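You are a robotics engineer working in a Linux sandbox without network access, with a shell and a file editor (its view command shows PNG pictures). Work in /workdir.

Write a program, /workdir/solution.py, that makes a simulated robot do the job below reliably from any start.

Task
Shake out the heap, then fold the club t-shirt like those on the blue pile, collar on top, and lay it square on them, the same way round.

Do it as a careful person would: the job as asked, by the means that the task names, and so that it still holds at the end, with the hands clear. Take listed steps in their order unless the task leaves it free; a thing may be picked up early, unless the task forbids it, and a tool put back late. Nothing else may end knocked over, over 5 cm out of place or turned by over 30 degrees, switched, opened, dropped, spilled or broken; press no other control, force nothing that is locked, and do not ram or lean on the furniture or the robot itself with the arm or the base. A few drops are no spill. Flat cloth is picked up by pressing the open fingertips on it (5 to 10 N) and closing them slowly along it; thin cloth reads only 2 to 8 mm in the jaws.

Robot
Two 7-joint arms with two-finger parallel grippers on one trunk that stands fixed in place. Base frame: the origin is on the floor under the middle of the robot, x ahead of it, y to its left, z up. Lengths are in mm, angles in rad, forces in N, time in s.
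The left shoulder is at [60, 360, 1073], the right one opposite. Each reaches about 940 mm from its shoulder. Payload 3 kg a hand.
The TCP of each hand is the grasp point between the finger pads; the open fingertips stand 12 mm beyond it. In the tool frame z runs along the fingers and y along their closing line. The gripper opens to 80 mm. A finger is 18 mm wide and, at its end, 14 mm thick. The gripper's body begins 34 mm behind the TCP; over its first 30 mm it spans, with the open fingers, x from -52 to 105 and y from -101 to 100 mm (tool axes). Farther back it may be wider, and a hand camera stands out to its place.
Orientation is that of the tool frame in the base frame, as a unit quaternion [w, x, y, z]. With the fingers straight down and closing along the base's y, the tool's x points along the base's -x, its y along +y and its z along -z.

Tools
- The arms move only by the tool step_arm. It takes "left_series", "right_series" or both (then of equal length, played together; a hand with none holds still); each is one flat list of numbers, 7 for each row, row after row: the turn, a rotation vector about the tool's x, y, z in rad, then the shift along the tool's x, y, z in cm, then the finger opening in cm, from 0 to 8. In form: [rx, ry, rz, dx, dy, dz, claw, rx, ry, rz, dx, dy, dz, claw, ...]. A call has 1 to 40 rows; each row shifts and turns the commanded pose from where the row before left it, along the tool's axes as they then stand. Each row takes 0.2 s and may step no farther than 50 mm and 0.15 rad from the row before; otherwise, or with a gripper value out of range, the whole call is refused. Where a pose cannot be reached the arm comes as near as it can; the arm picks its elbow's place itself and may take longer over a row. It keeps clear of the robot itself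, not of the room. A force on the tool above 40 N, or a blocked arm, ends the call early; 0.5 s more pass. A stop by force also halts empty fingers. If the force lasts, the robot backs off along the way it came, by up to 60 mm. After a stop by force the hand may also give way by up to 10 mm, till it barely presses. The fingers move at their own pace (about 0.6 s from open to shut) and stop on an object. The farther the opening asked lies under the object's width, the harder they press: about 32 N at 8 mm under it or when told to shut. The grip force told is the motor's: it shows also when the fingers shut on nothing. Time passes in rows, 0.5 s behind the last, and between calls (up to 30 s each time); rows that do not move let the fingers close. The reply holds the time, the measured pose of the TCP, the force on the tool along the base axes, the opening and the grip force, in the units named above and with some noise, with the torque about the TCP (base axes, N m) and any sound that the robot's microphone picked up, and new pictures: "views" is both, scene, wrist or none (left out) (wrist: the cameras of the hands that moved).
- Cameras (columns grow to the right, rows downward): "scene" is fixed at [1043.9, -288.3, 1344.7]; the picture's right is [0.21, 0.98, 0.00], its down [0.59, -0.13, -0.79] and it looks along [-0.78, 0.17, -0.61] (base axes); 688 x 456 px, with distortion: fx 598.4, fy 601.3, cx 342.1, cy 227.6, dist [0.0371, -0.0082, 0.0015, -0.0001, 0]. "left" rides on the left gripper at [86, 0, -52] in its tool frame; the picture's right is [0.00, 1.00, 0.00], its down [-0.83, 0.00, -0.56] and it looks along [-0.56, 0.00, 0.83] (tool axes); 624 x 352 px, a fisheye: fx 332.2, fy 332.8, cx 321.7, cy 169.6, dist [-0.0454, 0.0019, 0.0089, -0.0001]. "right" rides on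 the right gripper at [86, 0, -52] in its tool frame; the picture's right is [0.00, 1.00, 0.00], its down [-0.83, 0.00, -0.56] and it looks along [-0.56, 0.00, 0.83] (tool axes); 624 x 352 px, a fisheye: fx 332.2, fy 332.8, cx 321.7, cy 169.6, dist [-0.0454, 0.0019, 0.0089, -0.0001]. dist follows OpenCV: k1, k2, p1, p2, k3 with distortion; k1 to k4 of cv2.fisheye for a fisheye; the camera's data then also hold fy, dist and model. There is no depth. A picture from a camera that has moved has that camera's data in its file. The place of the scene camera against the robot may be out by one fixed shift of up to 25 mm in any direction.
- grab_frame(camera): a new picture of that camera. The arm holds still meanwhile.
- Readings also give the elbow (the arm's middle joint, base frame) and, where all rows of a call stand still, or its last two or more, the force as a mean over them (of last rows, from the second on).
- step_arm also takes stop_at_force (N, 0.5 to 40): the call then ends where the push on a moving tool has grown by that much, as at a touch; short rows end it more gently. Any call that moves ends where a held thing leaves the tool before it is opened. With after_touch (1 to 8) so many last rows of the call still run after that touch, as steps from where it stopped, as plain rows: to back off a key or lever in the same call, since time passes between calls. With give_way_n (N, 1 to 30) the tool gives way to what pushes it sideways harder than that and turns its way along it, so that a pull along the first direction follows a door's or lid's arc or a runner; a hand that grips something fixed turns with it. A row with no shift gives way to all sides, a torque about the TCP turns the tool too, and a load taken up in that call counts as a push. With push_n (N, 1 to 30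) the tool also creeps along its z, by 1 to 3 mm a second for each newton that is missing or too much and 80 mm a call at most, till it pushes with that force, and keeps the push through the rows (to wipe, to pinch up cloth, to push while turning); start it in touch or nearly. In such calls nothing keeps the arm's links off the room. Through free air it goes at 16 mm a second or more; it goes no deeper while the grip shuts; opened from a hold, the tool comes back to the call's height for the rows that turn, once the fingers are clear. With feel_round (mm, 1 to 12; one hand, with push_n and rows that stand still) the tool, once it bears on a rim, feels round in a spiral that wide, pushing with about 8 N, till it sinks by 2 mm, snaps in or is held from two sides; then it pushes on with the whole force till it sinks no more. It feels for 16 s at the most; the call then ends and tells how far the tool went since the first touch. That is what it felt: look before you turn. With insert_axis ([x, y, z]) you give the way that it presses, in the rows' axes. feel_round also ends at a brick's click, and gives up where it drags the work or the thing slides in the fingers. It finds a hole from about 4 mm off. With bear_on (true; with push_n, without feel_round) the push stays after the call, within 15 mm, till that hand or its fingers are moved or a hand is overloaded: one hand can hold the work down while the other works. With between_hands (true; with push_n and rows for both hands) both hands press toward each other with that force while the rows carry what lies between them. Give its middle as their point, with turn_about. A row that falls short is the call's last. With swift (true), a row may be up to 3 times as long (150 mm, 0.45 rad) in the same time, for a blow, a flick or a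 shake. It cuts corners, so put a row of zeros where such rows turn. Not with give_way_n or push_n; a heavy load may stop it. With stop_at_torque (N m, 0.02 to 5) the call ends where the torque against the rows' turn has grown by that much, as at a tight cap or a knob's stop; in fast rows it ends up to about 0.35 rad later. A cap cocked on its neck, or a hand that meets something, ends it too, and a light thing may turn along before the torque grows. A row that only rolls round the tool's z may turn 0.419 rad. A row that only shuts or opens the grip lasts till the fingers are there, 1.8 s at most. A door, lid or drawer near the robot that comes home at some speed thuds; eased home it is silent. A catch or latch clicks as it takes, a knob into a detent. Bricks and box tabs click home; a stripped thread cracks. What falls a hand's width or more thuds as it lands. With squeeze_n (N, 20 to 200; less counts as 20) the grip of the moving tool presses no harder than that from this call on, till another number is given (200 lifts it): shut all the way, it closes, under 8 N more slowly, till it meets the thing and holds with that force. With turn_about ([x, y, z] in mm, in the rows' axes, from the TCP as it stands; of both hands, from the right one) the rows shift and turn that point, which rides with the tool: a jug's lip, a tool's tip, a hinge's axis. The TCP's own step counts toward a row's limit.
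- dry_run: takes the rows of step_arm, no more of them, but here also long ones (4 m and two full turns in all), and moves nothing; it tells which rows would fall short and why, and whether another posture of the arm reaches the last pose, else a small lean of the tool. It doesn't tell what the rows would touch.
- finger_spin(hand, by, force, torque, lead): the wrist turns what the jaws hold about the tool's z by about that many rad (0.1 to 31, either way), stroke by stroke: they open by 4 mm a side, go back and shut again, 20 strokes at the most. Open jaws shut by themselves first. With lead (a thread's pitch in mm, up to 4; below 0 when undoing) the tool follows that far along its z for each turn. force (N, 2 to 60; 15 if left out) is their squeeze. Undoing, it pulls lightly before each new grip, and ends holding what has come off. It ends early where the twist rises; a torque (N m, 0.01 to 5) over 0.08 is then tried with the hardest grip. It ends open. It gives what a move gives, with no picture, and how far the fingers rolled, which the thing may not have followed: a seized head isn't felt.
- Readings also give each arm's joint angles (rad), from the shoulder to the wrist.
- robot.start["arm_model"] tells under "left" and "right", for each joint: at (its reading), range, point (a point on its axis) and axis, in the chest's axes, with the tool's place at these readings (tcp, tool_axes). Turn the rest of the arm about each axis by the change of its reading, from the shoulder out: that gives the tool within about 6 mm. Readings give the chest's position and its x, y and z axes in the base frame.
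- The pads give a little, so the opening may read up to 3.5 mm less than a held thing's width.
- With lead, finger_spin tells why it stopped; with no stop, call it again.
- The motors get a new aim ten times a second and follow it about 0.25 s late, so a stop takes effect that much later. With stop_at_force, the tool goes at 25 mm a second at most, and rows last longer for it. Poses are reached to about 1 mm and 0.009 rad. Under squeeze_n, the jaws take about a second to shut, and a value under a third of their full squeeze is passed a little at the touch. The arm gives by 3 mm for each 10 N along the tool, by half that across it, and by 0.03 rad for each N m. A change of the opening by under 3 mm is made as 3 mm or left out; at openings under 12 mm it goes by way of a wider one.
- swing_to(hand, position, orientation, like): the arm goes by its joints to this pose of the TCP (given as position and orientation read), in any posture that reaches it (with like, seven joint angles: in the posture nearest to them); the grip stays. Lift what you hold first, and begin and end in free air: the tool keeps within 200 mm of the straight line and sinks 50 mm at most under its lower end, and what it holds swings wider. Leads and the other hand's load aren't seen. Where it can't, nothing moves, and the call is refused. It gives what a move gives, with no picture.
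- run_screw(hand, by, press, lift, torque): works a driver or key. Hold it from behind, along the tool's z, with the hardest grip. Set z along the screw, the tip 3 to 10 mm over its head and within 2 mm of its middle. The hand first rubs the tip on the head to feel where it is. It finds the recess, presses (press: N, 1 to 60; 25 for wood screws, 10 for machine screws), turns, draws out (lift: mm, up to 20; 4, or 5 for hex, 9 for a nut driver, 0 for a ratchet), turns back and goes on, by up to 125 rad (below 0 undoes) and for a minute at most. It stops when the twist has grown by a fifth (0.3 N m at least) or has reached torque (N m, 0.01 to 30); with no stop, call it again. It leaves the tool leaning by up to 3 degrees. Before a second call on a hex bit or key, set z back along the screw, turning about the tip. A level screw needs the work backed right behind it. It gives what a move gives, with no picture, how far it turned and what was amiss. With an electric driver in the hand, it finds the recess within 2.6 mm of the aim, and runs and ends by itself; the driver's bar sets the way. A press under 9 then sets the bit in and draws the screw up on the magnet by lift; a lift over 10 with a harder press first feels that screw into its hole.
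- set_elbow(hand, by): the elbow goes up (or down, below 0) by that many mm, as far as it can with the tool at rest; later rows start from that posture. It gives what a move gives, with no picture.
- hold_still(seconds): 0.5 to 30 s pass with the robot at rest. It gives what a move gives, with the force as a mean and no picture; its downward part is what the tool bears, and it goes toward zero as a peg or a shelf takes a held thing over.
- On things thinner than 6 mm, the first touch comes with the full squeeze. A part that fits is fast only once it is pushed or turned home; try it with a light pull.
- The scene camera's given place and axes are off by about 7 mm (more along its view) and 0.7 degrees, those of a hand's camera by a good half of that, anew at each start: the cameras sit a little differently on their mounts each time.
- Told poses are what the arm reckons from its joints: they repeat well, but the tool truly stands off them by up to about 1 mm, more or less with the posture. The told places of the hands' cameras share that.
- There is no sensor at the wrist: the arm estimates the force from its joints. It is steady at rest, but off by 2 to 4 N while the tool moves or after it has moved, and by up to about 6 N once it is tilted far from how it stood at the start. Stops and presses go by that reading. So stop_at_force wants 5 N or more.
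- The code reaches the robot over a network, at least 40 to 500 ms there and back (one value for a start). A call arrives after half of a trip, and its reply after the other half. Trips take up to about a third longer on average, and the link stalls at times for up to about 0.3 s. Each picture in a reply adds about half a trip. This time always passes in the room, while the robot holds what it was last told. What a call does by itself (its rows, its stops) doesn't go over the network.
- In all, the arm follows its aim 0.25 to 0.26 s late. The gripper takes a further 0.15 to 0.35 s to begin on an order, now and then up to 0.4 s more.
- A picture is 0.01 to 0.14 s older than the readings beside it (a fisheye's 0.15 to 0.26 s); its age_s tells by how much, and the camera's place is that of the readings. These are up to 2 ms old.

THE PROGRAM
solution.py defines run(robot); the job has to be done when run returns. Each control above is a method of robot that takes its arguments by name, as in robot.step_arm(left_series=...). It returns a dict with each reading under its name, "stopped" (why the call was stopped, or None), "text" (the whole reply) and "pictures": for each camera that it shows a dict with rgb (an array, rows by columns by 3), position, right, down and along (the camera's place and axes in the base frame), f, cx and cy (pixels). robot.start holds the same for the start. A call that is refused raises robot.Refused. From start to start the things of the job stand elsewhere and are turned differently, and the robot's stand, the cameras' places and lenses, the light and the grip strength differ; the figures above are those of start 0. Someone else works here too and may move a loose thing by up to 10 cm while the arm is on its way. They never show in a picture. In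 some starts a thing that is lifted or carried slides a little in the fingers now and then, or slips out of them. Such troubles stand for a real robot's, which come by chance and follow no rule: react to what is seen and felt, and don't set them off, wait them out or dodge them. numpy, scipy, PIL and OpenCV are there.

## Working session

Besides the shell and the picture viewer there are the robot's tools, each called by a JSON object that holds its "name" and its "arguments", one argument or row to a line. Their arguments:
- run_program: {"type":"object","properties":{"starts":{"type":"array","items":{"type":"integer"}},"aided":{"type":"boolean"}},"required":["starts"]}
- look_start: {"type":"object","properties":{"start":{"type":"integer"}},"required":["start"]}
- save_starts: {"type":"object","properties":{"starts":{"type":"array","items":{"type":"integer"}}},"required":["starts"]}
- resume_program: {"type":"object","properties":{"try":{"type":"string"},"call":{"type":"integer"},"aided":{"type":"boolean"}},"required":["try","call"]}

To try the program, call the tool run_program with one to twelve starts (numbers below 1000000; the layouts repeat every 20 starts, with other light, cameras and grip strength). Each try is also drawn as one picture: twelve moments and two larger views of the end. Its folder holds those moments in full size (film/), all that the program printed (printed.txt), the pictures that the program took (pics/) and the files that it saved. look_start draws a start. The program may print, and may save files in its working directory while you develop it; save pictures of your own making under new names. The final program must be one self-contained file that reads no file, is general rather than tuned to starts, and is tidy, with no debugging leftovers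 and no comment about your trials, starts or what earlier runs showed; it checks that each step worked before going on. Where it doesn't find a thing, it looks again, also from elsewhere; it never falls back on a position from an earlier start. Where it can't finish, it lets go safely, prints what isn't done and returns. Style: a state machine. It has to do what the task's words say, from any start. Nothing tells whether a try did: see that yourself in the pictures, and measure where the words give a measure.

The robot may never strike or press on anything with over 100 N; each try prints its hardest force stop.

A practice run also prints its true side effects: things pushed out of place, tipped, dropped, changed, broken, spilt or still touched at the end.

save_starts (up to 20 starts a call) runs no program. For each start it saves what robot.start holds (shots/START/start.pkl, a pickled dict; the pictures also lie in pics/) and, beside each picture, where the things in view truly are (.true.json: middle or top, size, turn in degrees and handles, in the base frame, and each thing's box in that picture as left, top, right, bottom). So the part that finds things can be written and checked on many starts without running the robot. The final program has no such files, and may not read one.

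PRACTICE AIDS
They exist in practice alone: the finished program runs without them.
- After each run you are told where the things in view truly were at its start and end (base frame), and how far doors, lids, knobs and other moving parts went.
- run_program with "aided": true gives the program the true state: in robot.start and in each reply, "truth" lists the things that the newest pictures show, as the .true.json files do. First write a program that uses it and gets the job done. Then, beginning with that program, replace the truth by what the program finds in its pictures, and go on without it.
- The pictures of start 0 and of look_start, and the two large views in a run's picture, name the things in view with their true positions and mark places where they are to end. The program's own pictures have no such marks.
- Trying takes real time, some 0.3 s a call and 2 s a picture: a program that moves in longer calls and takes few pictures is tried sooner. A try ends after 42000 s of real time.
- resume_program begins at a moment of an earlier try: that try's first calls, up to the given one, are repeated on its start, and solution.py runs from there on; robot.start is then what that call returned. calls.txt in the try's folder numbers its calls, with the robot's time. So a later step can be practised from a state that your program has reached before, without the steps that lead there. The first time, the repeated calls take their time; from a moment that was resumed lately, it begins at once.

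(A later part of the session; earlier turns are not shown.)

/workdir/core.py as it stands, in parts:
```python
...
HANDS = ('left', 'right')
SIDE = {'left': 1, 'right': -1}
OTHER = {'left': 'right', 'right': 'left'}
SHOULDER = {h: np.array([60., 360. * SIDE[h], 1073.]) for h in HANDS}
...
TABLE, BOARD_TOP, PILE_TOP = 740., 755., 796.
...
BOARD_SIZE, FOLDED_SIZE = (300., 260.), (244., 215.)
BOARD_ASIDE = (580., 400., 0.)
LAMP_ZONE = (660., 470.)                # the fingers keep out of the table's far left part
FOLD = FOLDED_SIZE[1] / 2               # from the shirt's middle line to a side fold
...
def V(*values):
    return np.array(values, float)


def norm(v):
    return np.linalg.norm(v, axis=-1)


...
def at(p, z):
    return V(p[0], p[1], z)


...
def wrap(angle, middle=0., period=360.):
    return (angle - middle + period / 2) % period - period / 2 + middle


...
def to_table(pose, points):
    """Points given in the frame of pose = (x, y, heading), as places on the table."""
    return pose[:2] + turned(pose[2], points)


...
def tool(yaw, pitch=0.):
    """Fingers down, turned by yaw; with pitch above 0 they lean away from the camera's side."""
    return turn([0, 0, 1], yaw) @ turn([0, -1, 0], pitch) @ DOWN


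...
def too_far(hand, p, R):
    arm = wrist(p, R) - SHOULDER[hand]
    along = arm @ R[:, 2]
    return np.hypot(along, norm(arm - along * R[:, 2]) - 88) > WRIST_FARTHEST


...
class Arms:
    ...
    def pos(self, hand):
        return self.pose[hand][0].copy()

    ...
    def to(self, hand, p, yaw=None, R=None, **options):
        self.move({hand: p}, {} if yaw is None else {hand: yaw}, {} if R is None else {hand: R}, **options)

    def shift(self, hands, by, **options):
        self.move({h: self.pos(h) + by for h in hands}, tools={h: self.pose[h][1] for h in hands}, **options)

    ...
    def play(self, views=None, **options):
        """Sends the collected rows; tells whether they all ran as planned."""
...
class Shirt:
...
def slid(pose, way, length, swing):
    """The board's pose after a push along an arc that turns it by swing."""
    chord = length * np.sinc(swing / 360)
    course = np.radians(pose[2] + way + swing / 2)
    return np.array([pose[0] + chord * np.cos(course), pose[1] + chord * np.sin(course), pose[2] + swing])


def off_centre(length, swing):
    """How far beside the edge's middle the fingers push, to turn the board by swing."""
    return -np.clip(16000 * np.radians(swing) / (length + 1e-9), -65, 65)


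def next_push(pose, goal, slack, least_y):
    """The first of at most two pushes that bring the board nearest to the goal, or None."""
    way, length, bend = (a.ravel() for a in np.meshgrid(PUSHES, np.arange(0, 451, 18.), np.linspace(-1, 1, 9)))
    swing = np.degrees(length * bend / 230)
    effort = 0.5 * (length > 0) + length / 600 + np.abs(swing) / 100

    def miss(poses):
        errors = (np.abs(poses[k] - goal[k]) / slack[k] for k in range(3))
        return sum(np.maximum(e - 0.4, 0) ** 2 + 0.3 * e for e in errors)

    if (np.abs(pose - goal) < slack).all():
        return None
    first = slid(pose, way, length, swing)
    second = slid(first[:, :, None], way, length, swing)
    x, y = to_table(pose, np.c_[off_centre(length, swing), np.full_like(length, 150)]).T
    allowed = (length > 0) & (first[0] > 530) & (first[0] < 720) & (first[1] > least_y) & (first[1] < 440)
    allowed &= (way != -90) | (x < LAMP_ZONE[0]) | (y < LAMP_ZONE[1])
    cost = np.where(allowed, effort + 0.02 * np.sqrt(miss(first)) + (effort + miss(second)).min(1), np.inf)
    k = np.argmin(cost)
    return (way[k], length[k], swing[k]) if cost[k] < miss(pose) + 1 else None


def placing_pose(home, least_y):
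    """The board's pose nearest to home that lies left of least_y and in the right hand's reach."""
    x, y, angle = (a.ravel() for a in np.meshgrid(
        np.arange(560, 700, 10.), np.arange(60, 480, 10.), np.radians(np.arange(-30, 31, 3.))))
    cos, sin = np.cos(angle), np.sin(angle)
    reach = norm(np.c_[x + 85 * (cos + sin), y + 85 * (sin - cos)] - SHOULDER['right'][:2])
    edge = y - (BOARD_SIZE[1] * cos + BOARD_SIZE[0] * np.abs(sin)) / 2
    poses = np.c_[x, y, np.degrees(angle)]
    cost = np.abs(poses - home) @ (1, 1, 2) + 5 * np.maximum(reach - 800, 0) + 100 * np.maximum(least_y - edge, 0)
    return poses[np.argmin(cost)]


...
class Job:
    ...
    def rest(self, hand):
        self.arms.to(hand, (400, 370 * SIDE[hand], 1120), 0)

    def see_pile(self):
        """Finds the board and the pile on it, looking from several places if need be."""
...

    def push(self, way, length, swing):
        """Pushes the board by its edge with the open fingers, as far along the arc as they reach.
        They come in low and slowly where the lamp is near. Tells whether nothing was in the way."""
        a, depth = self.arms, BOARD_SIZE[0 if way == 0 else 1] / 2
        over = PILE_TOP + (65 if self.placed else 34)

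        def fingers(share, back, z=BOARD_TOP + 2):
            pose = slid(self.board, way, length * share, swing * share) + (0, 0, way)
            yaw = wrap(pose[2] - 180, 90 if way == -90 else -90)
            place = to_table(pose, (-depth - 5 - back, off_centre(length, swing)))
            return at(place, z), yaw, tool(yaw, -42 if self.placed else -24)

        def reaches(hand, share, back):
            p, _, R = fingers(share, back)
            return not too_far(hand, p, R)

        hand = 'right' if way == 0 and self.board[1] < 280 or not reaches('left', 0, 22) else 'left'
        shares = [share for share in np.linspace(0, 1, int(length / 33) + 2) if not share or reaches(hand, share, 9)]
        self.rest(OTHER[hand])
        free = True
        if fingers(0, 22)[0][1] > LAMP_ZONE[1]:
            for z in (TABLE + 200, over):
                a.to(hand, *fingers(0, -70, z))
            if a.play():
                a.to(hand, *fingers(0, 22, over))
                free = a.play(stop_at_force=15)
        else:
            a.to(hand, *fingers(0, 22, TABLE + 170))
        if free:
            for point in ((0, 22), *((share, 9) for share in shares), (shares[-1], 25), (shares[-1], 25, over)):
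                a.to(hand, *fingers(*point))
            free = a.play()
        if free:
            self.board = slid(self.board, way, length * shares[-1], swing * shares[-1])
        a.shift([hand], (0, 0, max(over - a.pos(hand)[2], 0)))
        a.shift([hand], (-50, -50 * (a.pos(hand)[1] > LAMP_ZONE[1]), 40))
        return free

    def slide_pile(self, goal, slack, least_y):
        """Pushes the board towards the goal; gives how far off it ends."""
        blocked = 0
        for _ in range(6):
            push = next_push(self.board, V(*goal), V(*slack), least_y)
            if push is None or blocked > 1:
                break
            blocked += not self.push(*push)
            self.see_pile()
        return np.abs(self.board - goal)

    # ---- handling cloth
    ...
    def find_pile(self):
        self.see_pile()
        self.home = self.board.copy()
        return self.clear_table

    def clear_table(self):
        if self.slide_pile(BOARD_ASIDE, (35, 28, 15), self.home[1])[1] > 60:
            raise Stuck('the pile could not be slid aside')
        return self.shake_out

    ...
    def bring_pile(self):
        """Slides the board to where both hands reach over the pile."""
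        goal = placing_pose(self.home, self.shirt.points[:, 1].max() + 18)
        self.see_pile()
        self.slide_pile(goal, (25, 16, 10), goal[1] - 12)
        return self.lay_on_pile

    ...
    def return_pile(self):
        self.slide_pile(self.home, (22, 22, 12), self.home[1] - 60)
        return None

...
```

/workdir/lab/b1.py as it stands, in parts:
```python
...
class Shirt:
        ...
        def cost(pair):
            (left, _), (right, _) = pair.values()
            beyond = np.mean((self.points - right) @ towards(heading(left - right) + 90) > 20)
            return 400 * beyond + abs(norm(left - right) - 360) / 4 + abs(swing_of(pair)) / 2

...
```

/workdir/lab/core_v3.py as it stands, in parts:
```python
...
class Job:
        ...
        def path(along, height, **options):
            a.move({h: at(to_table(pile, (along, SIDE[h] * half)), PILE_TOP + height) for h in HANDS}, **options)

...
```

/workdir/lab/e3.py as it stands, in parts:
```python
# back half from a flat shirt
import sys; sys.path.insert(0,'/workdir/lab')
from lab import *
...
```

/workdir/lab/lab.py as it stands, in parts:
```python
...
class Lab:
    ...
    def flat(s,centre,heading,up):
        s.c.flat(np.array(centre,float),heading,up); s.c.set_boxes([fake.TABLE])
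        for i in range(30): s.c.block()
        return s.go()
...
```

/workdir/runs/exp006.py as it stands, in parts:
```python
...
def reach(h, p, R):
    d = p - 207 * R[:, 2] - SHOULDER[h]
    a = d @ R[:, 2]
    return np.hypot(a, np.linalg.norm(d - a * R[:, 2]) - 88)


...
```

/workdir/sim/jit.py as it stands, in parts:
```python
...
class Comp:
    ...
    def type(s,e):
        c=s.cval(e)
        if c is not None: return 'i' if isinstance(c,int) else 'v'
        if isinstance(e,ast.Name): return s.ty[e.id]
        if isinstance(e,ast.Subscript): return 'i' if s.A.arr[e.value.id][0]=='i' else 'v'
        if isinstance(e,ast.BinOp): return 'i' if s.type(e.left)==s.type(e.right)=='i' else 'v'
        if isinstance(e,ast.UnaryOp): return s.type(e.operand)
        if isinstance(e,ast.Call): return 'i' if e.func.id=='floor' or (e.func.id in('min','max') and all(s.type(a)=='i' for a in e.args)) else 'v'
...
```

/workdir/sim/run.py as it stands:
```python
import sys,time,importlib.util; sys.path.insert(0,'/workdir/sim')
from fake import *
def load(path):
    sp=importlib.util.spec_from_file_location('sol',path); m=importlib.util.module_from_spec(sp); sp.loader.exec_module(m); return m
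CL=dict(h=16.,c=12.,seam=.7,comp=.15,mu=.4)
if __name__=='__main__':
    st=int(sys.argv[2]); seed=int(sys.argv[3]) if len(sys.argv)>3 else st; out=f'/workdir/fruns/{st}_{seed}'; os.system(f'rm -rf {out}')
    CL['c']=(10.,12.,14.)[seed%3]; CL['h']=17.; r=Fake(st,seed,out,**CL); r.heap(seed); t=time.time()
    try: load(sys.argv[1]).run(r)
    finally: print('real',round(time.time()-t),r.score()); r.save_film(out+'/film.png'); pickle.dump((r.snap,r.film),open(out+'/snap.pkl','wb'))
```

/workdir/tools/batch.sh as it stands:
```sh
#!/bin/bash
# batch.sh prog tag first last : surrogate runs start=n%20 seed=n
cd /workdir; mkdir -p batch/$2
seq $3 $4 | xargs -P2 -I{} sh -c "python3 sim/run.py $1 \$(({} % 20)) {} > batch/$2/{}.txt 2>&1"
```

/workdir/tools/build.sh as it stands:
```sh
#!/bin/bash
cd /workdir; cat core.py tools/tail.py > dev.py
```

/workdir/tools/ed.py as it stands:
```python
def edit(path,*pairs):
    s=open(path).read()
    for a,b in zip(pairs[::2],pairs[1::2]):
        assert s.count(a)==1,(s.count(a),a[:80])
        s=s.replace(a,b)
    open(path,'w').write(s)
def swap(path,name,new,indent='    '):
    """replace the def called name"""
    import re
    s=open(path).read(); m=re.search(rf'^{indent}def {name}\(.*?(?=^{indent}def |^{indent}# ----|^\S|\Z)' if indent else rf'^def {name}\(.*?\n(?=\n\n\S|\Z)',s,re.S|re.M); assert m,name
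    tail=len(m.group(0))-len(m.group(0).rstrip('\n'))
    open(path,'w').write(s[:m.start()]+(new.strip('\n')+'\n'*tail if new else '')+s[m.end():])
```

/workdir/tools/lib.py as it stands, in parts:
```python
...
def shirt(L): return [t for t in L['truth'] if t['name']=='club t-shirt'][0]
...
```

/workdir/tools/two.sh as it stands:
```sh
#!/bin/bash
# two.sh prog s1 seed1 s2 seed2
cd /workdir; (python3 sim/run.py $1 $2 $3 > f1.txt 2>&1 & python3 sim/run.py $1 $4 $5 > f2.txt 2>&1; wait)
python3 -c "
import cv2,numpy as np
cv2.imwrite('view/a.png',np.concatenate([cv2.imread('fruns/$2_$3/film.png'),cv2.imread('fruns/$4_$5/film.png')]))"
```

```bash
cd /workdir; python3 - <<'EOF'
import sys; sys.path.insert(0,'tools')
from ed import *
edit('core.py',"(35, 28, 15), self.home[1])[1] > 60","(80, 28, 15), self.home[1])[1] > 60",
"if cost[k] < miss(pose) + 1 else None","if cost[k] < miss(pose) + 0.6 else None",
"""def placing_pose(home, least_y):
    \"\"\"The board's pose nearest to home that lies left of least_y and in the right hand's reach.\"\"\"
    x, y, angle = (a.ravel() for a in np.meshgrid(
        np.arange(560, 700, 10.), np.arange(60, 480, 10.), np.radians(np.arange(-30, 31, 3.))))""",
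"""def placing_pose(x, home, least_y):
    \"\"\"The board's pose at x, near to home, that lies left of least_y and in the right hand's reach.\"\"\"
    x, y, angle = (a.ravel() for a in np.meshgrid(x, np.arange(60, 480, 5.), np.radians(np.arange(-21, 22, 3.))))""",
"""        goal = placing_pose(self.home, self.shirt.points[:, 1].max() + 18)
        self.see_pile()
        self.slide_pile(goal, (25, 16, 10), goal[1] - 12)""",
"""        self.see_pile()
        goal = placing_pose(self.board[0], self.home, self.shirt.points[:, 1].max() + 18)
        self.slide_pile(goal, (40, 20, 12), goal[1] - 12)""")
EOF
tools/build.sh; cat > lab/plan.py <<'EOF'
import sys,json,glob; sys.path.insert(0,'/workdir')
import numpy as np, core as m
for k in range(20):
    B=[t for c in('left','scene') for t in json.load(open(f'/workdir/shots/{k}/pics/000_{c}.true.json'))['things'] if t['name']=='folded club t-shirt' and t['centre'][2]>780][0]
    pose=home=np.array([B['centre'][0]-2.5,B['centre'][1]+.5,m.wrap(B['yaw']+89)])
    def plan(pose,goal,slack,least):
        o=[]
        for _ in range(6):
            p=m.next_push(pose,m.V(*goal),m.V(*slack),least)
            if p is None: break
            o.append(np.round(p).astype(int).tolist()); pose=m.slid(pose,*p)
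        return pose,o
    pose,o1=plan(pose,m.BOARD_ASIDE,(80,28,15),home[1])
    g=m.placing_pose(pose[0],home,118); p2,o2=plan(pose,g,(40,20,12),g[1]-12)
    p3,o3=plan(p2,home,(22,22,12),home[1]-60); c,s=np.cos(np.radians(p2[2])),np.sin(np.radians(p2[2]))
    print(k,np.round(home),o1,np.round(pose),'|',o2,np.round(p2),round(m.norm(p2[:2]+85*m.V(c+s,s-c)-m.SHOULDER['right'][:2])),'|',o3,np.round(p3-home))
EOF
python3 lab/plan.py
```

```text
0 [636. 104. -16.] [[90, 288, 18], [90, 18, -1]] [671. 407.   1.] | [[0, 18, -1], [-90, 18, 2], [90, 18, -2], [-90, 18, 2], [90, 18, -2], [-90, 18, 2]] [689. 389.   2.] 980 | [[90, 18, -2], [90, 18, 1], [0, 18, -3], [-90, 18, 4], [90, 18, -4], [-90, 18, 4]] [ 71. 302.  18.]
1 [654. 132.  26.] [[90, 288, -18]] [569. 407.   8.] | [[-90, 162, -10]] [578. 245.  -2.] 792 | [[-90, 144, 27], [0, 54, 0]] [ 2. -4. -1.]
2 [600. 204.   1.] [[90, 198, 0]] [596. 401.   1.] | [[-90, 144, 0]] [599. 257.   1.] 822 | [[-90, 54, 0]] [ 0. -0.  0.]
3 [664. 132. -12.] [[90, 108, 27], [90, 162, -10]] [633. 399.   5.] | [[0, 18, -4], [-90, 18, 0], [90, 18, -1], [-90, 18, 1], [90, 18, -1], [-90, 18, 1]] [651. 382.   0.] 943 | [[-90, 252, 0], [0, 18, -4]] [ 7. -3.  8.]
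4 [682. 140. -13.] [[90, 162, 40], [90, 108, -20]] [630. 401.   7.] | [[0, 18, -1], [-90, 18, -1], [90, 18, -4], [-90, 18, 0], [-90, 18, 0], [90, 18, -4]] [649. 385.  -4.] 935 | [[-90, 234, 0], [0, 54, -10]] [ 5.  2. -1.]
5 [646. 166. -16.] [[90, 90, 22], [90, 144, 0]] [637. 398.   6.] | [[0, 18, -1], [90, 18, -2], [-90, 36, 0], [90, 18, -3], [-90, 18, 0], [-90, 18, 0]] [655. 364.  -0.] 932 | [[-90, 126, 0], [-90, 72, -13]] [-0.  1.  2.]
6 [634.  82.  14.] [[90, 324, -20]] [613. 404.  -6.] | [[-90, 144, 9]] [608. 260.   3.] 835 | [[-90, 180, 11]] [0. 0. 0.]
7 [678. 192.  10.] [[90, 216, 0]] [641. 405.  10.] | [[-90, 162, -10]] [655. 244.  -0.] 855 | [[-90, 54, 10]] [-19.  -2.   0.]
8 [678. 198.  -9.] [[90, 198, 12], [90, 18, -3], [-90, 18, 2]] [688. 395.   2.] | [[-90, 18, 2], [-90, 18, 3], [-90, 18, 1], [90, 18, -1], [-90, 18, 1], [90, 18, -1]] [691. 359.   8.] 973 | [[90, 18, -4], [90, 18, 0], [90, 18, 1], [90, 18, 1], [-90, 18, 1], [90, 18, -1]] [  7. 233.  15.]
9 [648. 132. -24.] [[90, 126, 31], [90, 144, 0]] [648. 398.   7.] | [[0, 18, -1], [90, 18, -3], [-90, 36, 0], [90, 18, -3], [-90, 18, 1], [90, 18, -1]] [666. 401.  -0.] 965 | [[-90, 108, 7], [-90, 162, -30]] [-2.  2.  0.]
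10 [680. 128.  25.] [[90, 288, -18]] [600. 404.   7.] | [[-90, 144, -9]] [607. 260.  -2.] 824 | [[-90, 162, 20], [0, 54, 7]] [ 0. -8. -0.]
11 [654. 214.  -9.] [[90, 180, 11], [90, 18, -2], [-90, 18, 1], [90, 18, -1], [-90, 18, 1], [90, 18, -1]] [664. 412.  -0.] | [[-90, 72, 4], [-90, 18, 0], [90, 18, 0], [-90, 18, 0], [90, 18, 0], [-90, 18, 0]] [668. 322.   4.] 924 | [[90, 18, -4], [90, 18, 0], [90, 18, 0], [-90, 18, 1], [90, 18, 0], [90, 18, 0]] [ 13. 179.  10.]
12 [656. 124.  21.] [[90, 288, -18]] [596. 405.   3.] | [[-90, 162, 0]] [604. 243.   3.] 822 | [[-90, 126, 8], [0, 36, 9]] [-1.  3. -1.]
13 [614. 174.   0.] [[90, 234, 0]] [614. 408.   0.] | [[-90, 162, 0]] [614. 246.   0.] 825 | [[-90, 72, 0]] [0. 0. 0.]
14 [642. 112.  22.] [[90, 288, -18]] [577. 391.   4.] | [[-90, 144, 0]] [587. 247.   4.] 813 | [[-90, 144, 27]] [-12.  -0.   9.]
15 [634.  88.  -4.] [[90, 306, 0]] [656. 393.  -4.] | [[0, 18, -4], [90, 18, 0], [90, 18, 0], [-90, 18, 3], [90, 18, -3], [-90, 18, 3]] [677. 409.  -5.] 969 | [[90, 18, -2], [0, 18, -3], [0, 18, -2], [90, 18, 0]] [ 84. 350.  -9.]
16 [634.  98.  17.] [[90, 306, -19]] [594. 400.  -2.] | [[-90, 144, 0]] [589. 256.  -2.] 807 | [[-90, 162, 10], [0, 36, 9]] [-1.  4.  0.]
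17 [630. 126.  17.] [[90, 270, -17]] [589. 392.   0.] | [[-90, 144, 0]] [590. 248.   0.] 807 | [[-90, 126, 24]] [-14.  -0.   7.]
18 [646. 224.  13.] [[90, 180, -11]] [622. 403.   2.] | [[-90, 144, 0]] [627. 259.   2.] 846 | [[-90, 36, 9]] [-15.  -1.  -2.]
19 [676. 178.  20.] [[90, 234, -15]] [625. 406.   5.] | [[-90, 162, -10]] [626. 244.  -5.] 823 | [[0, 36, 7], [-90, 72, 18]] [-1. -5.  0.]
```

```bash
cd /workdir; python3 - <<'EOF'
import sys; sys.path.insert(0,'tools')
from ed import *
edit('core.py',"(80, 28, 15), self.home[1])[1] > 60","(55, 28, 15), self.home[1])[1] > 60",
"if cost[k] < miss(pose) + 0.6 else None","if cost[k] < miss(pose) + 0.3 else None",
"""    x, y = to_table(pose, np.c_[off_centre(length, swing), np.full_like(length, 150)]).T
    allowed = (length > 0) & (first[0] > 530) & (first[0] < 720) & (first[1] > least_y) & (first[1] < 440)
    allowed &= (way != -90) | (x < LAMP_ZONE[0]) | (y < LAMP_ZONE[1])
""","""    allowed = (length > 0) & (first[0] > 530) & (first[0] < 720) & (first[1] > least_y) & (first[1] < 430)
""",
"LAMP_ZONE = (660., 470.) ","LAMP_ZONE = (625., 470.) ",
"""        over = PILE_TOP + (65 if self.placed else 34)
""","""        over, aside = PILE_TOP + (65 if self.placed else 34), off_centre(length, swing)
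        x, y = to_table(self.board + (0, 0, way), (-depth - 27, aside))
        near_lamp = y > LAMP_ZONE[1]
        if near_lamp:
            aside = max(aside - max(x - LAMP_ZONE[0], 0), -95)
""",
"(-depth - 5 - back, off_centre(length, swing))","(-depth - 5 - back, aside)",
"        if fingers(0, 22)[0][1] > LAMP_ZONE[1]:","        if near_lamp:",
)
EOF
tools/build.sh; python3 lab/plan.py; LIM=60 tools/two.sh dev.py 8 28 11 31; grep -E "board|!!|==" f1.txt f2.txt | cut -c1-150
```

```text
0 [636. 104. -16.] [[90, 288, 18]] [672. 389.   2.] | [[-90, 90, -22]] [657. 301. -20.] 850 | [[-90, 198, 0], [0, 54, 3]] [ 3. -6. -1.]
1 [654. 132.  26.] [[90, 288, -18]] [569. 407.   8.] | [[-90, 162, -10]] [578. 245.  -2.] 792 | [[-90, 144, 27], [0, 54, 0]] [ 2. -4. -1.]
2 [600. 204.   1.] [[90, 198, 0]] [596. 401.   1.] | [[-90, 144, 0]] [599. 257.   1.] 822 | [[-90, 54, 0]] [ 0. -0.  0.]
3 [664. 132. -12.] [[90, 108, 27], [90, 162, -10]] [633. 399.   5.] | [[-90, 108, -27]] [617. 293. -22.] 812 | [[-90, 144, 9], [0, 90, 0]] [-2.  3. -1.]
4 [682. 140. -13.] [[90, 162, 40], [90, 108, -20]] [630. 401.   7.] | [[-90, 108, -27]] [618. 294. -20.] 818 | [[-90, 126, 0], [0, 108, 7]] [-2.  5.  0.]
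5 [646. 166. -16.] [[90, 90, 22], [90, 144, 0]] [637. 398.   6.] | [[-90, 108, -27]] [624. 292. -20.] 819 | [[0, 54, 3], [-90, 108, 0]] [-2.  5. -1.]
6 [634.  82.  14.] [[90, 324, -20]] [613. 404.  -6.] | [[-90, 144, 9]] [608. 260.   3.] 835 | [[-90, 180, 11]] [0. 0. 0.]
7 [678. 192.  10.] [[90, 216, 0]] [641. 405.  10.] | [[-90, 162, -10]] [655. 244.  -0.] 855 | [[-90, 54, 10]] [-19.  -2.   0.]
8 [678. 198.  -9.] [[90, 198, 12]] [688. 395.   3.] | [[-90, 126, -8]] [687. 269.  -5.] 887 | [[-90, 72, -4]] [0. 0. 0.]
9 [648. 132. -24.] [[90, 126, 31], [90, 144, 0]] [648. 398.   7.] | [[-90, 108, -27]] [637. 292. -20.] 831 | [[-90, 144, 0], [0, 72, -4]] [ 7. -3. -0.]
10 [680. 128.  25.] [[90, 288, -18]] [600. 404.   7.] | [[-90, 144, -9]] [607. 260.  -2.] 824 | [[-90, 162, 20], [0, 54, 7]] [ 0. -8. -0.]
11 [654. 214.  -9.] [[90, 180, 11]] [664. 394.   2.] | [[-90, 126, -8]] [660. 268.  -6.] 863 | [[-90, 54, -3]] [0. 0. 0.]
12 [656. 124.  21.] [[90, 288, -18]] [596. 405.   3.] | [[-90, 162, 0]] [604. 243.   3.] 822 | [[-90, 126, 8], [0, 36, 9]] [-1.  3. -1.]
13 [614. 174.   0.] [[90, 234, 0]] [614. 408.   0.] | [[-90, 162, 0]] [614. 246.   0.] 825 | [[-90, 72, 0]] [0. 0. 0.]
14 [642. 112.  22.] [[90, 288, -18]] [577. 391.   4.] | [[-90, 144, 0]] [587. 247.   4.] 813 | [[-90, 144, 27]] [-12.  -0.   9.]
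15 [634.  88.  -4.] [[90, 306, 0]] [656. 393.  -4.] | [[-90, 126, 0]] [647. 267.  -4.] 855 | [[-90, 180, 0]] [-0. -0.  0.]
16 [634.  98.  17.] [[90, 306, -19]] [594. 400.  -2.] | [[-90, 144, 0]] [589. 256.  -2.] 807 | [[-90, 162, 10], [0, 36, 9]] [-1.  4.  0.]
17 [630. 126.  17.] [[90, 270, -17]] [589. 392.   0.] | [[-90, 144, 0]] [590. 248.   0.] 807 | [[-90, 126, 24]] [-14.  -0.   7.]
18 [646. 224.  13.] [[90, 180, -11]] [622. 403.   2.] | [[-90, 144, 0]] [627. 259.   2.] 846 | [[-90, 36, 9]] [-15.  -1.  -2.]
19 [676. 178.  20.] [[90, 234, -15]] [625. 406.   5.] | [[-90, 162, -10]] [626. 244.  -5.] 823 | [[0, 36, 7], [-90, 72, 18]] [-1. -5.  0.]
f1.txt:  board [687. 196.  -9.] [([678.0, 198.0], -9)]
f1.txt:  board [684. 200. -11.] [([678.0, 198.0], -9)]
f1.txt:  board [686. 196.  -9.] [([678.0, 198.0], -9)]
f1.txt:  board [686. 196.  -9.] [([678.0, 198.0], -9)]
f1.txt:  board [686. 196.  -9.] [([678.0, 198.0], -9)]
f1.txt:  board [686. 196.  -9.] [([678.0, 198.0], -9)]
f1.txt:real 23 {'t': 60, 'awake': 11, 'lo': [22.0, -424.0], 'hi': [54.0, -372.0], 'z': [-54.0, 23.0], 'neck': [22.0, -292.0], 'board': [0.0, 0.0, 0.0]
f2.txt:  board [656. 214. -11.] [([654.0, 214.0], -9)]
f2.txt:  board [647. 325.  19.] [([648.0, 330.0], 20)]
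f2.txt:  board [639. 387.   9.] [([637.0, 388.0], 7)]
f2.txt:== clear_table -> shake_out  t30 r6
f2.txt:== shake_out -> shake_out  t38 r9
f2.txt:== shake_out -> hang_from_tip  t60 r28
f2.txt:real 31 {'t': 68, 'awake': 20, 'lo': [-145.0, -651.0], 'hi': [-152.0, -580.0], 'z': [-54.0, 37.0], 'neck': [-94.0, -500.0], 'board': [-17.0, 17
```

```bash
cd /workdir; cut -c1-190 f1.txt | head -24
```

```text
 #1 look n7 2+0.6 l[550,150,1212]e0 g80.0 q0.1,1.7 r[510,-190,1213]e1 g80.0 q0.1,1.6 
  board [687. 196.  -9.] [([678.0, 198.0], -9)]
 #2 push n27 8+0.9 l[400,370,1120]e0 g80.0 q-0.1,1.3 r[727,29,830]e1 g80.0 q0.5,0.7 
 #3 look n17 12+0.7 l[597,197,1212]e0 g80.0 q0.0,1.7 r[510,-190,1212]e1 g80.0 q0.1,1.6 
  board [684. 200. -11.] [([678.0, 198.0], -9)]
 #4 push n26 18+0.9 l[718,31,830]e0 g80.0 q-0.5,1.2 r[400,-370,1120]e0 g80.0 q-0.1,1.3 
 #5 look n17 23+0.8 l[593,200,1212]e1 g80.0 q0.1,1.7 r[510,-190,1213]e1 g80.0 q0.1,1.6 
  board [686. 196.  -9.] [([678.0, 198.0], -9)]
 #6 push n27 29+0.9 l[400,370,1120]e0 g80.0 q-0.1,1.3 r[726,28,831]e1 g80.0 q0.5,0.7 
 #7 look n17 33+0.7 l[596,196,1212]e1 g80.0 q0.0,1.7 r[510,-190,1214]e1 g80.0 q0.1,1.6 
  board [686. 196.  -9.] [([678.0, 198.0], -9)]
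 #8 push n27 39+0.9 l[400,370,1120]e0 g80.0 q-0.0,1.3 r[726,28,830]e1 g80.0 q0.6,0.7 
 #9 look n17 44+0.7 l[595,196,1212]e1 g80.0 q0.0,1.7 r[510,-190,1213]e1 g80.0 q0.1,1.6 
  board [686. 196.  -9.] [([678.0, 198.0], -9)]
 #10 push n27 50+0.9 l[400,370,1120]e1 g80.0 q-0.0,1.3 r[726,29,831]e1 g80.0 q0.6,0.7 
 #11 look n17 54+0.7 l[596,197,1213]e0 g80.0 q0.0,1.7 r[510,-190,1213]e1 g80.0 q0.1,1.6 
  board [686. 196.  -9.] [([678.0, 198.0], -9)]
 #12 push n27 60+1.0 l[400,370,1120]e0 g80.0 q-0.0,1.3 r[725,28,830]e1 g80.0 q0.6,0.7 
real 23 {'t': 60, 'awake': 11, 'lo': [22.0, -424.0], 'hi': [54.0, -372.0], 'z': [-54.0, 23.0], 'neck': [22.0, -292.0], 'board': [0.0, 0.0, 0.0]}
Traceback (most recent call last):
  File "/workdir/sim/run.py", line 9, in <module>
    try: load(sys.argv[1]).run(r)
         ~~~~~~~~~~~~~~~~~~~~~^^^
  File "/workdir/dev.py", line 1057, in run
```

```bash
cd /workdir; python3 - <<'EOF'
import sys; sys.path.insert(0,'tools')
from ed import *
swap('core.py','push','''
    def push(self, way, length, swing):
        """Pushes the board by its edge with the open fingers, as far along the arc as they reach.
        They come in low and slowly where the lamp is near. Tells whether nothing was in the way."""
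        a, depth = self.arms, BOARD_SIZE[0 if way == 0 else 1] / 2
        over, shares = PILE_TOP + (65 if self.placed else 34), np.linspace(0, 1, int(length / 33) + 2)

        def fingers(nearer, share, back, z=BOARD_TOP + 2):
            pose = slid(self.board, way, length * share, swing * share) + (0, 0, way)
            yaw = wrap(pose[2] - 180, 90 if way == -90 else -90)
            aside = np.clip(off_centre(length, swing) + nearer * way / 90, -85, 85)
            return at(to_table(pose, (-depth - 5 - back, aside)), z), yaw, tool(yaw, -38 if self.placed else -22)

        def reached(hand, nearer):
            return shares[np.cumprod([not too_far(hand, *fingers(nearer, share, 9)[::2]) for share in shares]) > 0]

        x, y, _ = fingers(0, 0, 22)[0]
        near_lamp = y > LAMP_ZONE[1]
        options = [(h, nearer + near_lamp * max(x - LAMP_ZONE[0], 0)) for nearer in (0, 20, 40, 60, 80)
                   for h in (('right',) if way == 0 and y < 280 else ('left',) if way == -90 else HANDS)]
        hand, nearer = max(options, key=lambda option: 33 * len(reached(*option)) - option[1])
        shares = reached(hand, nearer)
        if len(shares) < 2:
            return False
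        self.rest(OTHER[hand])
        free = True
        if near_lamp:
            for z in (TABLE + 200, over):
                a.to(hand, *fingers(nearer, 0, -70, z))
            if a.play():
                a.to(hand, *fingers(nearer, 0, 22, over))
                free = a.play(stop_at_force=15)
        else:
            a.to(hand, *fingers(nearer, 0, 22, TABLE + 170))
        if free:
            for point in ((0, 22), *((share, 9) for share in shares), (shares[-1], 25), (shares[-1], 25, over)):
                a.to(hand, *fingers(nearer, *point))
            free = a.play()
        if free:
            self.board = slid(self.board, way, length * shares[-1], swing * shares[-1])
        a.shift([hand], (0, 0, max(over - a.pos(hand)[2], 0)))
        a.shift([hand], (-50, -50 * (a.pos(hand)[1] > LAMP_ZONE[1]), 40))
        return free
''')
EOF
tools/build.sh; cat > lab/push.py <<'EOF'
# park, bring and return the board in the surrogate, without the shirt
import sys; sys.path.insert(0,'/workdir/lab')
from lab import *
import io,contextlib
m=load('/workdir/dev.py'); V=m.V
for k in map(int,sys.argv[1:]):
    L=Lab(m,c=12.,start=k,seed=k); j,a=L.flat((1000,-330),-90,True); r=L.r; r.board=r.home.copy(); j.board=None; b=io.StringIO(); T=lambda:np.round([*r.board[:2],np.degrees(r.board[2])]).astype(int).tolist(); o=[T()]
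    with contextlib.redirect_stdout(b):
        try:
            j.find_pile(); j.clear_table(); o+=[T(),round(r.t)]
            j.shirt=type('S',(),{'points':np.array([[600,100.]])}); j.bring_pile(); o+=[T(),round(r.t)]
            j.placed=True; j.return_pile(); o+=[(np.array(T())-o[0]).tolist(),round(r.t)]
        except Exception as e: o.append(repr(e))
    print(k,*o,[l.strip()[3:40] for l in b.getvalue().split('\n') if '!!' in l],flush=True)
EOF
sed -n 1,60p lab/lab.py | cut -c1-220; (python3 lab/push.py 0 2 4 6 8 10 12 14 16 18 > /tmp/a.txt 2>&1 & python3 lab/push.py 1 3 5 7 9 11 13 15 17 19 > /tmp/b.txt 2>&1; wait); cat /tmp/a.txt /tmp/b.txt
```

```text
import sys,time; sys.path[:0]=['/workdir/sim','/workdir/tools','/workdir']
import fake; from fake import Fake, quick, pickle, np, cv2
from mont import mont
import importlib.util
def load(path):
    sp=importlib.util.spec_from_file_location('sol',path); m=importlib.util.module_from_spec(sp); sp.loader.exec_module(m); return m
class Lab:
    def __init__(s,m,c=12.,h=17.,start=0,seed=0,board=(580,400,0),**kw):
        s.r=Fake(start,seed,None,h=h,c=c,seam=.7,comp=.15,mu=.4,**kw); s.c=s.r.c; s.m=m; s.ims=[]; s.names=[]
        if board: s.r.board[:]=[board[0],board[1],np.radians(board[2])]
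    def flat(s,centre,heading,up):
        s.c.flat(np.array(centre,float),heading,up); s.c.set_boxes([fake.TABLE])
        for i in range(30): s.c.block()
        return s.go()
    def go(s):
        s.r.begin(); s.job=s.m.Job(s.r); s.a=s.job.arms; return s.job,s.a
    def P(s,u,v):
        w=np.exp(-np.sum((s.c.UV-[v,u])**2,1)/200); A=np.c_[np.ones(len(w)),s.c.UV-[v,u]]
        return np.linalg.lstsq(A*w[:,None],s.c.X*w[:,None],rcond=None)[0][0]
    def shot(s,name,view='top',centre=None,scale=.55):
        im=quick(s.c,view,360,scale,None if centre is None else np.array(centre,float)); s.ims.append(im); s.names.append(f'{name} t{s.r.t:.0f}')
    def box(s,pose,size=(244,215),scale=.55):
        p=s.m.to_table(np.array(pose,float),s.m.rectangle(size))-pose[:2]; cv2.polylines(s.ims[-1],[np.int32(180-p[:,::-1]*scale)],True,(0,0,255),1)
    def save(s,f,cols=6): mont(s.ims,f,cols,1,s.names)
    def autosave(s,f,cols=7):
        import atexit; atexit.register(lambda:(s.shot('end'),s.save(f,cols)))
def join(files,out='/workdir/view/a.png',k=.7):
    I=[cv2.imread(f) for f in files]; w=max(i.shape[1] for i in I); cv2.imwrite(out,np.concatenate([np.pad(i,((0,0),(0,w-i.shape[1]),(0,0))) for i in I])); cv2.imwrite(out,cv2.resize(cv2.imread(out),None,fx=k,fy=k,interp
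0 [636, 104, -16] [604, 392, 5] 25 [589, 294, -21] 42 [-23, 23, 1] 105 ['lamp 30 t=34.4 [627. 535. 830.]', 'short right call 13 t=57.4 row 20 by ', 'pressed hard right t=61.9 17.39013072', 'force stop t=61.9 right', 'short right call 14 t=62.9 row 1 by 2', 'short right call 19 t=88.5 row 21 by ', 'short right call 20 t=93.6 row 1 by 2']
2 [600, 204, 1] [598, 396, 1] 14 [598, 262, 1] 31 [-2, 12, -1] 42 []
4 [682, 140, -13] [627, 391, 4] 22 [615, 304, -17] 39 [-3, 3, -1] 66 ['lamp 30 t=32.1 [625. 537. 830.]', 'short left call 11 t=45.1 row 30 by 8']
6 [634, 82, 14] [568, 396, 13] 15 [584, 258, 2] 45 [-10, 7, -2] 78 ['short right call 13 t=61.9 row 23 by ', 'short right call 14 t=68.2 row 9 by 8']
8 [678, 198, -9] [638, 400, 9] 23 [642, 270, -7] 41 [-2, 14, 8] 72 ['lamp 30 t=28.2 [640. 472. 931.]', 'short right call 13 t=55.3 row 19 by ', 'arms close call 13 t=56.3 row 24 10', 'hand body hits right t=59.3 [479. 216', 'short right call 14 t=62.4 row 7 by 4']
10 [680, 128, 25] [603, 394, 7] 13 [617, 256, 0] 30 [-14, 12, -2] 56 ['short right call 11 t=45.9 row 23 by ']
12 [656, 124, 21] [601, 393, 3] 14 [608, 252, 3] 31 [-20, 10, 5] 43 []
14 [642, 112, 22] [584, 398, 2] 15 [586, 257, 2] 34 [-1, 0, -1] 67 ['short right call 11 t=51.2 row 23 by ', 'short right call 12 t=57.0 row 8 by 7']
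16 [634, 98, 17] [582, 394, 0] 15 [583, 260, 0] 44 [-8, 17, 1] 76 ['short right call 13 t=60.5 row 22 by ', 'short right call 14 t=66.6 row 9 by 7']
18 [646, 224, 13] [622, 396, 2] 14 [624, 262, 2] 33 [-18, 9, -4] 45 ['lamp 30 t=24.6 [618. 545. 830.]']
1 [654, 132, 26] [565, 391, 10] 15 [577, 267, 2] 34 [-7, -3, 0] 62 ['short right call 11 t=51.8 row 23 by ']
3 [664, 132, -12] [611, 399, 4] 22 [600, 301, -15] 39 [-1, 7, 2] 99 ['lamp 30 t=31.2 [626. 535. 830.]', 'short right call 13 t=53.2 row 20 by ', 'pressed hard right t=57.5 14.73714418', 'force stop t=57.5 right', 'short right call 14 t=58.4 row 1 by 2', 'short right call 17 t=72.6 row 19 by ', 'hand body hits right t=77.0 [488. 181', 'short right call 19 t=80.1 row 5 by 3']
5 [646, 166, -16] [616, 398, 7] 25 [608, 298, -18] 43 [-34, 35, 2] 96 ['lamp 30 t=34.5 [628. 534. 830.]', 'short right call 13 t=58.0 row 19 by ', 'pressed hard right t=62.4 16.14243357', 'force stop t=62.4 right', 'short right call 14 t=63.8 row 2 by 2', 'short right call 17 t=79.1 row 19 by ', 'short right call 18 t=84.4 row 2 by 2']
7 [678, 192, 10] [643, 394, 10] 14 [658, 255, 2] 33 [-13, -2, 0] 44 ['lamp 30 t=24.3 [626. 541. 829.]']
9 [648, 132, -24] [624, 399, 8] 24 [615, 299, -18] 42 [-39, 30, 9] 94 ['lamp 30 t=33.9 [629. 533. 830.]', 'short right call 13 t=57.2 row 19 by ', 'pressed hard right t=61.5 16.53520349', 'force stop t=61.5 right', 'short right call 14 t=62.8 row 2 by 2', 'short right call 17 t=77.9 row 19 by ', 'short right call 18 t=83.4 row 3 by 2']
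11 [654, 214, -9] [624, 397, 5] 25 [626, 277, -3] 43 [-2, 13, 5] 76 ['lamp 30 t=34.8 [627. 535. 830.]', 'short right call 13 t=58.7 row 19 by ', 'hand body hits right t=62.6 [479. 220', 'short right call 14 t=65.7 row 7 by 4']
13 [614, 174, 0] [614, 383, 0] 14 [614, 268, 0] 31 [3, 13, 1] 41 ['shelf right call 1 t=0.1 row 0']
15 [634, 88, -4] [608, 385, 15] 14 [614, 269, -8] 32 [1, 9, 0] 66 ['short right call 11 t=48.2 row 22 by ', 'short right call 13 t=54.9 row 2 by 3']
17 [630, 126, 17] [578, 396, 1] 13 [578, 256, 0] 30 [-4, 2, 2] 61 ['short right call 11 t=46.3 row 23 by ', 'short right call 12 t=52.5 row 8 by 4']
19 [676, 178, 20] [624, 400, 6] 13 [625, 266, -3] 31 [-2, 0, -2] 63 ['lamp 30 t=22.4 [627. 534. 830.]', 'short right call 9 t=34.9 row 19 by 8', 'short right call 10 t=41.6 row 7 by 4']
```

```bash
cd /workdir; python3 - <<'EOF'
import sys; sys.path.insert(0,'tools')
from ed import *
edit('core.py',"""            yaw = wrap(pose[2] - 180, 90 if way == -90 else -90)
""","""            yaw, pitch = (pose[2] - 2 * way, -38 if self.placed else -22) if way else (pose[2], 23)
""","yaw, tool(yaw, -38 if self.placed else -22)\n\n","yaw, tool(yaw, pitch)\n\n")
EOF
tools/build.sh; (python3 lab/push.py 0 6 8 14 > /tmp/a.txt 2>&1 & python3 lab/push.py 3 5 9 11 > /tmp/b.txt 2>&1; wait); cat /tmp/a.txt /tmp/b.txt
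```

```text
0 [636, 104, -16] [604, 392, 5] 25 [589, 294, -21] 42 [-3, 10, -5] 64 ['lamp 30 t=34.4 [627. 535. 830.]']
6 [634, 82, 14] [568, 396, 13] 15 [584, 258, 2] 45 [-11, 7, -2] 67 []
8 [678, 198, -9] [638, 400, 9] 23 [642, 270, -7] 41 [3, 1, 1] 61 ['lamp 30 t=28.2 [640. 472. 931.]', 'arms close call 13 t=54.1 row 14 9', 'arms close call 14 t=57.5 row 0 3']
14 [642, 112, 22] [584, 398, 2] 15 [586, 257, 2] 34 [-3, -1, -2] 56 []
3 [664, 132, -12] [611, 399, 4] 22 [600, 301, -15] 39 [-4, 9, -4] 59 ['lamp 30 t=31.2 [626. 535. 830.]']
5 [646, 166, -16] [616, 398, 7] 25 [608, 298, -18] 43 [-4, 17, -2] 65 ['lamp 30 t=34.5 [628. 534. 830.]', 'arms close call 13 t=57.1 row 15 -2', 'arms close call 14 t=60.9 row 0 -6']
9 [648, 132, -24] [624, 399, 8] 24 [615, 299, -18] 42 [-2, 7, 1] 64 ['lamp 30 t=33.9 [629. 533. 830.]', 'arms close call 13 t=58.7 row 27 -8', 'arms close call 14 t=59.8 row 0 -8']
11 [654, 214, -9] [624, 397, 5] 25 [626, 277, -3] 43 [-2, 5, 1] 65 ['lamp 30 t=34.8 [627. 535. 830.]', 'arms close call 13 t=57.6 row 14 6', 'arms close call 14 t=61.2 row 0 2']
```

```bash
cd /workdir; python3 - <<'EOF'
import sys; sys.path.insert(0,'tools')
from ed import *
edit('core.py',"(400, 370 * SIDE[hand], 1120), 0)","(400, 40 + 410 * SIDE[hand], 1120), 0)")
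EOF
tools/build.sh; (python3 lab/push.py 8 5 > /tmp/a.txt 2>&1 & python3 lab/push.py 9 11 > /tmp/b.txt 2>&1; wait); cat /tmp/a.txt /tmp/b.txt; cp dev.py solution.py; cp dev.py lab/run010.py; cat runs/009_start11/printed.txt | cut -c1-200 | head -70
```

```text
8 [678, 198, -9] [638, 400, 9] 23 [642, 270, -7] 41 [3, 1, 1] 62 ['lamp 30 t=28.2 [640. 472. 931.]']
5 [646, 166, -16] [616, 398, 7] 25 [608, 298, -18] 43 [-4, 17, -2] 65 ['lamp 30 t=34.5 [628. 534. 830.]']
9 [648, 132, -24] [624, 399, 8] 24 [615, 299, -18] 42 [-2, 7, 1] 64 ['lamp 30 t=33.9 [629. 533. 830.]']
11 [654, 214, -9] [624, 397, 5] 25 [626, 277, -3] 43 [-2, 5, 1] 66 ['lamp 30 t=34.8 [627. 535. 830.]']
 #1 look n8 2+0.9 l[549,150,1213]e1 g80.1 q0.1,1.7 r[510,-190,1213]e1 g80.1 q0.1,1.6 
  board [642. 213.  -9.] []
 #2 push n36 11+1.4 l[682,308,930]e1 g80.1 q-0.4,1.1 r[400,-370,1120]e1 g80.1 q0.0,1.3 
 #3 look n12 15+1.1 l[555,464,1213]e1 g80.1 q-0.0,1.7 r[510,-190,1213]e1 g80.1 q0.1,1.6 
  board [651. 459.   7.] []
 #4 push n27 21+1.4 l[591,315,931]e1 g80.1 q-0.5,0.9 r[400,-370,1120]e1 g80.1 q0.1,1.3 
 #5 look n12 25+1.1 l[559,477,1213]e0 g80.1 q-0.0,1.7 r[510,-189,1213]e1 g80.1 q0.1,1.6 
  board [649. 473.   4.] []
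 #6 push n28 30+-1.0 l[662,599,975]e62 g80.1 q0.5,1.3 r[400,-370,1120]e1 g80.1 q0.1,1.3 in row 16 (left hand): the force on the tool passed its limit 
 #7 look n15 34+1.0 l[559,474,1213]e1 g80.1 q-0.0,1.7 r[508,-190,1213]e2 g80.1 q0.1,1.6 
  board [650. 474.   4.] []
 #8 push n28 38+-1.0 l[663,599,977]e63 g80.1 q0.4,1.3 r[399,-369,1120]e1 g80.1 q0.0,1.3 in row 16 (left hand): the force on the tool passed its limit 
 #9 look n14 42+0.9 l[562,474,1213]e3 g80.1 q-0.0,1.7 r[509,-190,1213]e1 g80.1 q0.1,1.6 
  board [650. 473.   4.] []
 #10 push n28 46+-1.0 l[670,597,980]e71 g80.1 q0.4,1.3 r[400,-370,1119]e1 g80.1 q0.0,1.3 in row 16 (left hand): the force on the tool passed its limit 
 #11 look n14 50+0.9 l[561,474,1214]e2 g80.1 q-0.0,1.7 r[510,-189,1213]e1 g80.1 q0.1,1.6 
  board [649. 473.   4.] []
 #12 push n28 55+-0.9 l[662,598,976]e62 g80.1 q0.4,1.3 r[400,-370,1121]e1 g80.1 q0.0,1.2 in row 16 (left hand): the force on the tool passed its limit 
 #13 look n15 59+0.9 l[561,474,1214]e3 g80.1 q-0.0,1.7 r[509,-189,1213]e1 g80.1 q0.1,1.6 
  board [649. 474.   4.] []
== clear_table -> shake_out r183
 #14 look n10 62+1.4 l[552,70,1214]e3 g80.1 q0.1,1.7 r[549,-189,1213]e1 g80.1 q0.1,1.6 
  own [[558,-195,742],[634,-177,741],[656,-298,741],[578,-127,743],[730,-253,741]] 0.17
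 #15 shake_out n13 68+3.7 l[401,370,1122]e3 g80.1 q-0.0,1.3 r[629,-211,872]e1 g4.2 q-0.1,0.7 
 #16 shake_out n11 72+1.7 r[629,60,1241]e1 g4.2 q-0.2,1.5 
 #17 shake n9 76+1.5 r[628,60,1241]e2 g4.2 q-0.2,1.4 
 #18 look n33 84+1.5 l[552,70,1214]e3 g80.1 q0.1,1.7 r[549,-190,1212]e1 g80.1 q0.1,1.6 
  own [[595,-165,742],[590,-189,771],[711,-44,744],[518,-115,745],[625,-53,760]] 0.28
== shake_out -> hang_from_tip r589
 #19 pinch n27 97+7.8 l[698,-64,774]e2 g4.2 q-0.4,1.0 r[400,-370,1118]e2 g80.1 q0.1,1.2 
 #20 hang_from n14 101+0.9 l[635,-60,1371]e5 g3.9 q-0.1,1.3 
 #21 shake n9 104+1.3 l[634,-59,1372]e5 g3.9 q-0.1,1.3 
 #22 hang_from n28 110+0.9 l[808,320,809]e2 g3.9 q-0.2,0.9 
== hang_from_tip -> stretch_ends r1037
 #23 look n8 114+1.7 r[549,-130,1213]e1 g80.1 q0.1,1.6 
  own [[572,-115,742],[703,-42,759],[800,339,804],[601,-130,767],[627,150,742]] 0.4
 #24 pinch n15 123+6.6 l[808,321,808]e3 g3.9 q-0.2,0.9 r[591,-108,774]e2 g6.3 q-0.5,0.5 
 #25 swing_pai n10 126+0.9 l[641,192,1141]e2 g3.9 q-0.0,1.3 r[640,-271,1141]e1 g6.3 q-0.0,1.3 
 #26 stretch_o n5 129+2.1 l[641,231,1141]e29 g4.2 q-0.0,1.3 r[641,-311,1140]e29 g6.3 q-0.0,1.3 in row 4 (right hand): the force on the tool changed by as muc
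 #27 shake n10 132+0.9 l[640,222,1141]e1 g4.2 q-0.0,1.3 r[639,-302,1142]e2 g6.3 q-0.0,1.3 
 #28 stretch_e n23 138+1.3 l[787,222,770]e4 g4.2 q-0.2,0.9 r[790,-301,864]e2 g40.2 q-0.3,1.0 
== stretch_ends -> take_neighbour r1701
 #29 look n12 141+1.0 r[507,-79,1214]e3 g80.1 q0.1,1.6 
  own [[787,-311,746],[752,-136,745],[771,234,766],[803,-289,765],[716,-20,760]] 0.28
 #30 pinch n16 152+7.4 l[786,222,770]e4 g4.2 q-0.2,0.9 r[703,-189,776]e2 g4.2 q-0.3,0.7 
 #31 swing_pai n12 155+1.1 l[641,161,1300]e2 g4.2 q-0.1,1.8 r[638,-241,1301]e3 g4.2 q-0.1,1.7 
 #32 stretch_o n5 158+1.8 l[641,196,1301]e35 g4.2 q-0.1,1.8 r[638,-273,1302]e37 g4.5 q-0.0,1.7 in row 4 (left hand): the force on the tool changed by as much
 #33 shake n10 161+1.2 l[641,186,1300]e1 g4.2 q-0.1,1.8 r[637,-264,1302]e1 g4.2 q-0.1,1.7 
== take_neighbour -> spread r2257
 #34 look n40 171+1.7 l[550,71,1213]e1 g80.1 q0.1,1.7 r[551,-192,1212]e2 g80.1 q0.1,1.6 
  own [[806,-321,755],[890,-167,741],[861,219,753],[531,-82,749],[722,134,742]] 0.69
  fit 0.68 [ 951. -206.  134.] False up share 0.69
 #35 pinch n18 182+7.7 l[856,201,773]e5 g4.2 q-0.1,0.6 r[550,-80,773]e4 g4.2 q-0.4,0.5 
 #36 swing_pai n13 186+1.0 l[641,161,1300]e2 g4.2 q-0.0,1.8 r[642,-242,1299]e3 g3.9 q-0.1,1.7 
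 #37 stretch_o n5 190+3.0 l[641,224,1299]e6 g4.5 q0.0,1.7 r[641,-306,1299]e4 g4.2 q-0.0,1.7 in row 5 (left hand): the force on the tool changed by as much
 #38 shake n10 193+1.2 l[639,215,1300]e2 g4.2 q-0.0,1.7 r[639,-297,1301]e3 g4.2 q-0.0,1.7 
== spread -> spread r2831
 #39 look n38 202+1.5 l[549,71,1214]e2 g80.1 q0.1,1.7 r[548,-191,1212]e1 g80.1 q0.1,1.6 
  own [[536,-209,742],[555,120,743],[836,240,749],[854,-281,759],[786,-22,747]] 0.71
  fit 0.71 [523. -51.   4.] False down share 0.71
 #40 pinch n18 214+7.9 l[545,-185,776]e4 g3.9 q-0.1,0.8 r[864,-255,777]e2 g4.5 q-0.2,0.7 
 #41 swing_pai n14 216+-0.7 l[544,-184,867]e466 g3.9 q0.2,1.0 r[863,-256,872]e417 g4.5 q-0.2,0.9  left hand out of reach, approached as far as the arm can: row 2 (row 2: the arm would meet the other a
 #42 shake n19 221+1.6 l[661,106,1228]e2 g3.9 q0.1,1.6 r[660,-205,1312]e2 g4.5 q-0.1,1.7 
== spread -> spread r3383
 #44 look n42 233+3.4 l[550,71,1211]e2 g79.8 q0.1,1.7 r[549,-186,1212]e4 g79.5 q0.1,1.6 
  own [[818,102,760],[587,139,753],[658,-173,741],[900,-199,768],[752,-113,742]] 0.65
  fit 0.65 [671. 149. -85.] True down share 0.58
 #45 pinch n15 245+8.8 l[595,122,772]e2 g2.7 q0.1,0.5 r[594,-149,773]e2 g5.1 q-0.3,0.5 
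 #46 swing_pai n11 248+1.1 l[641,88,1298]e3 g2.7 q0.0,1.7 r[640,-163,1300]e3 g5.1 q-0.1,1.7 
 #47 stretch_o n10 250+-0.1 l[640,102,1299]e128 g2.7 q0.0,1.7 r[639,-178,1299]e132 g5.1 q-0.1,1.7 in row 2 (left hand): the force on the tool changed by as much
```

```bash
cd /workdir; cp dev.py lab/b10.py; (LIM=400 nohup tools/batch.sh lab/b10.py v6a 40 63 >/dev/null 2>&1 &)
```

```text
(no output)
```

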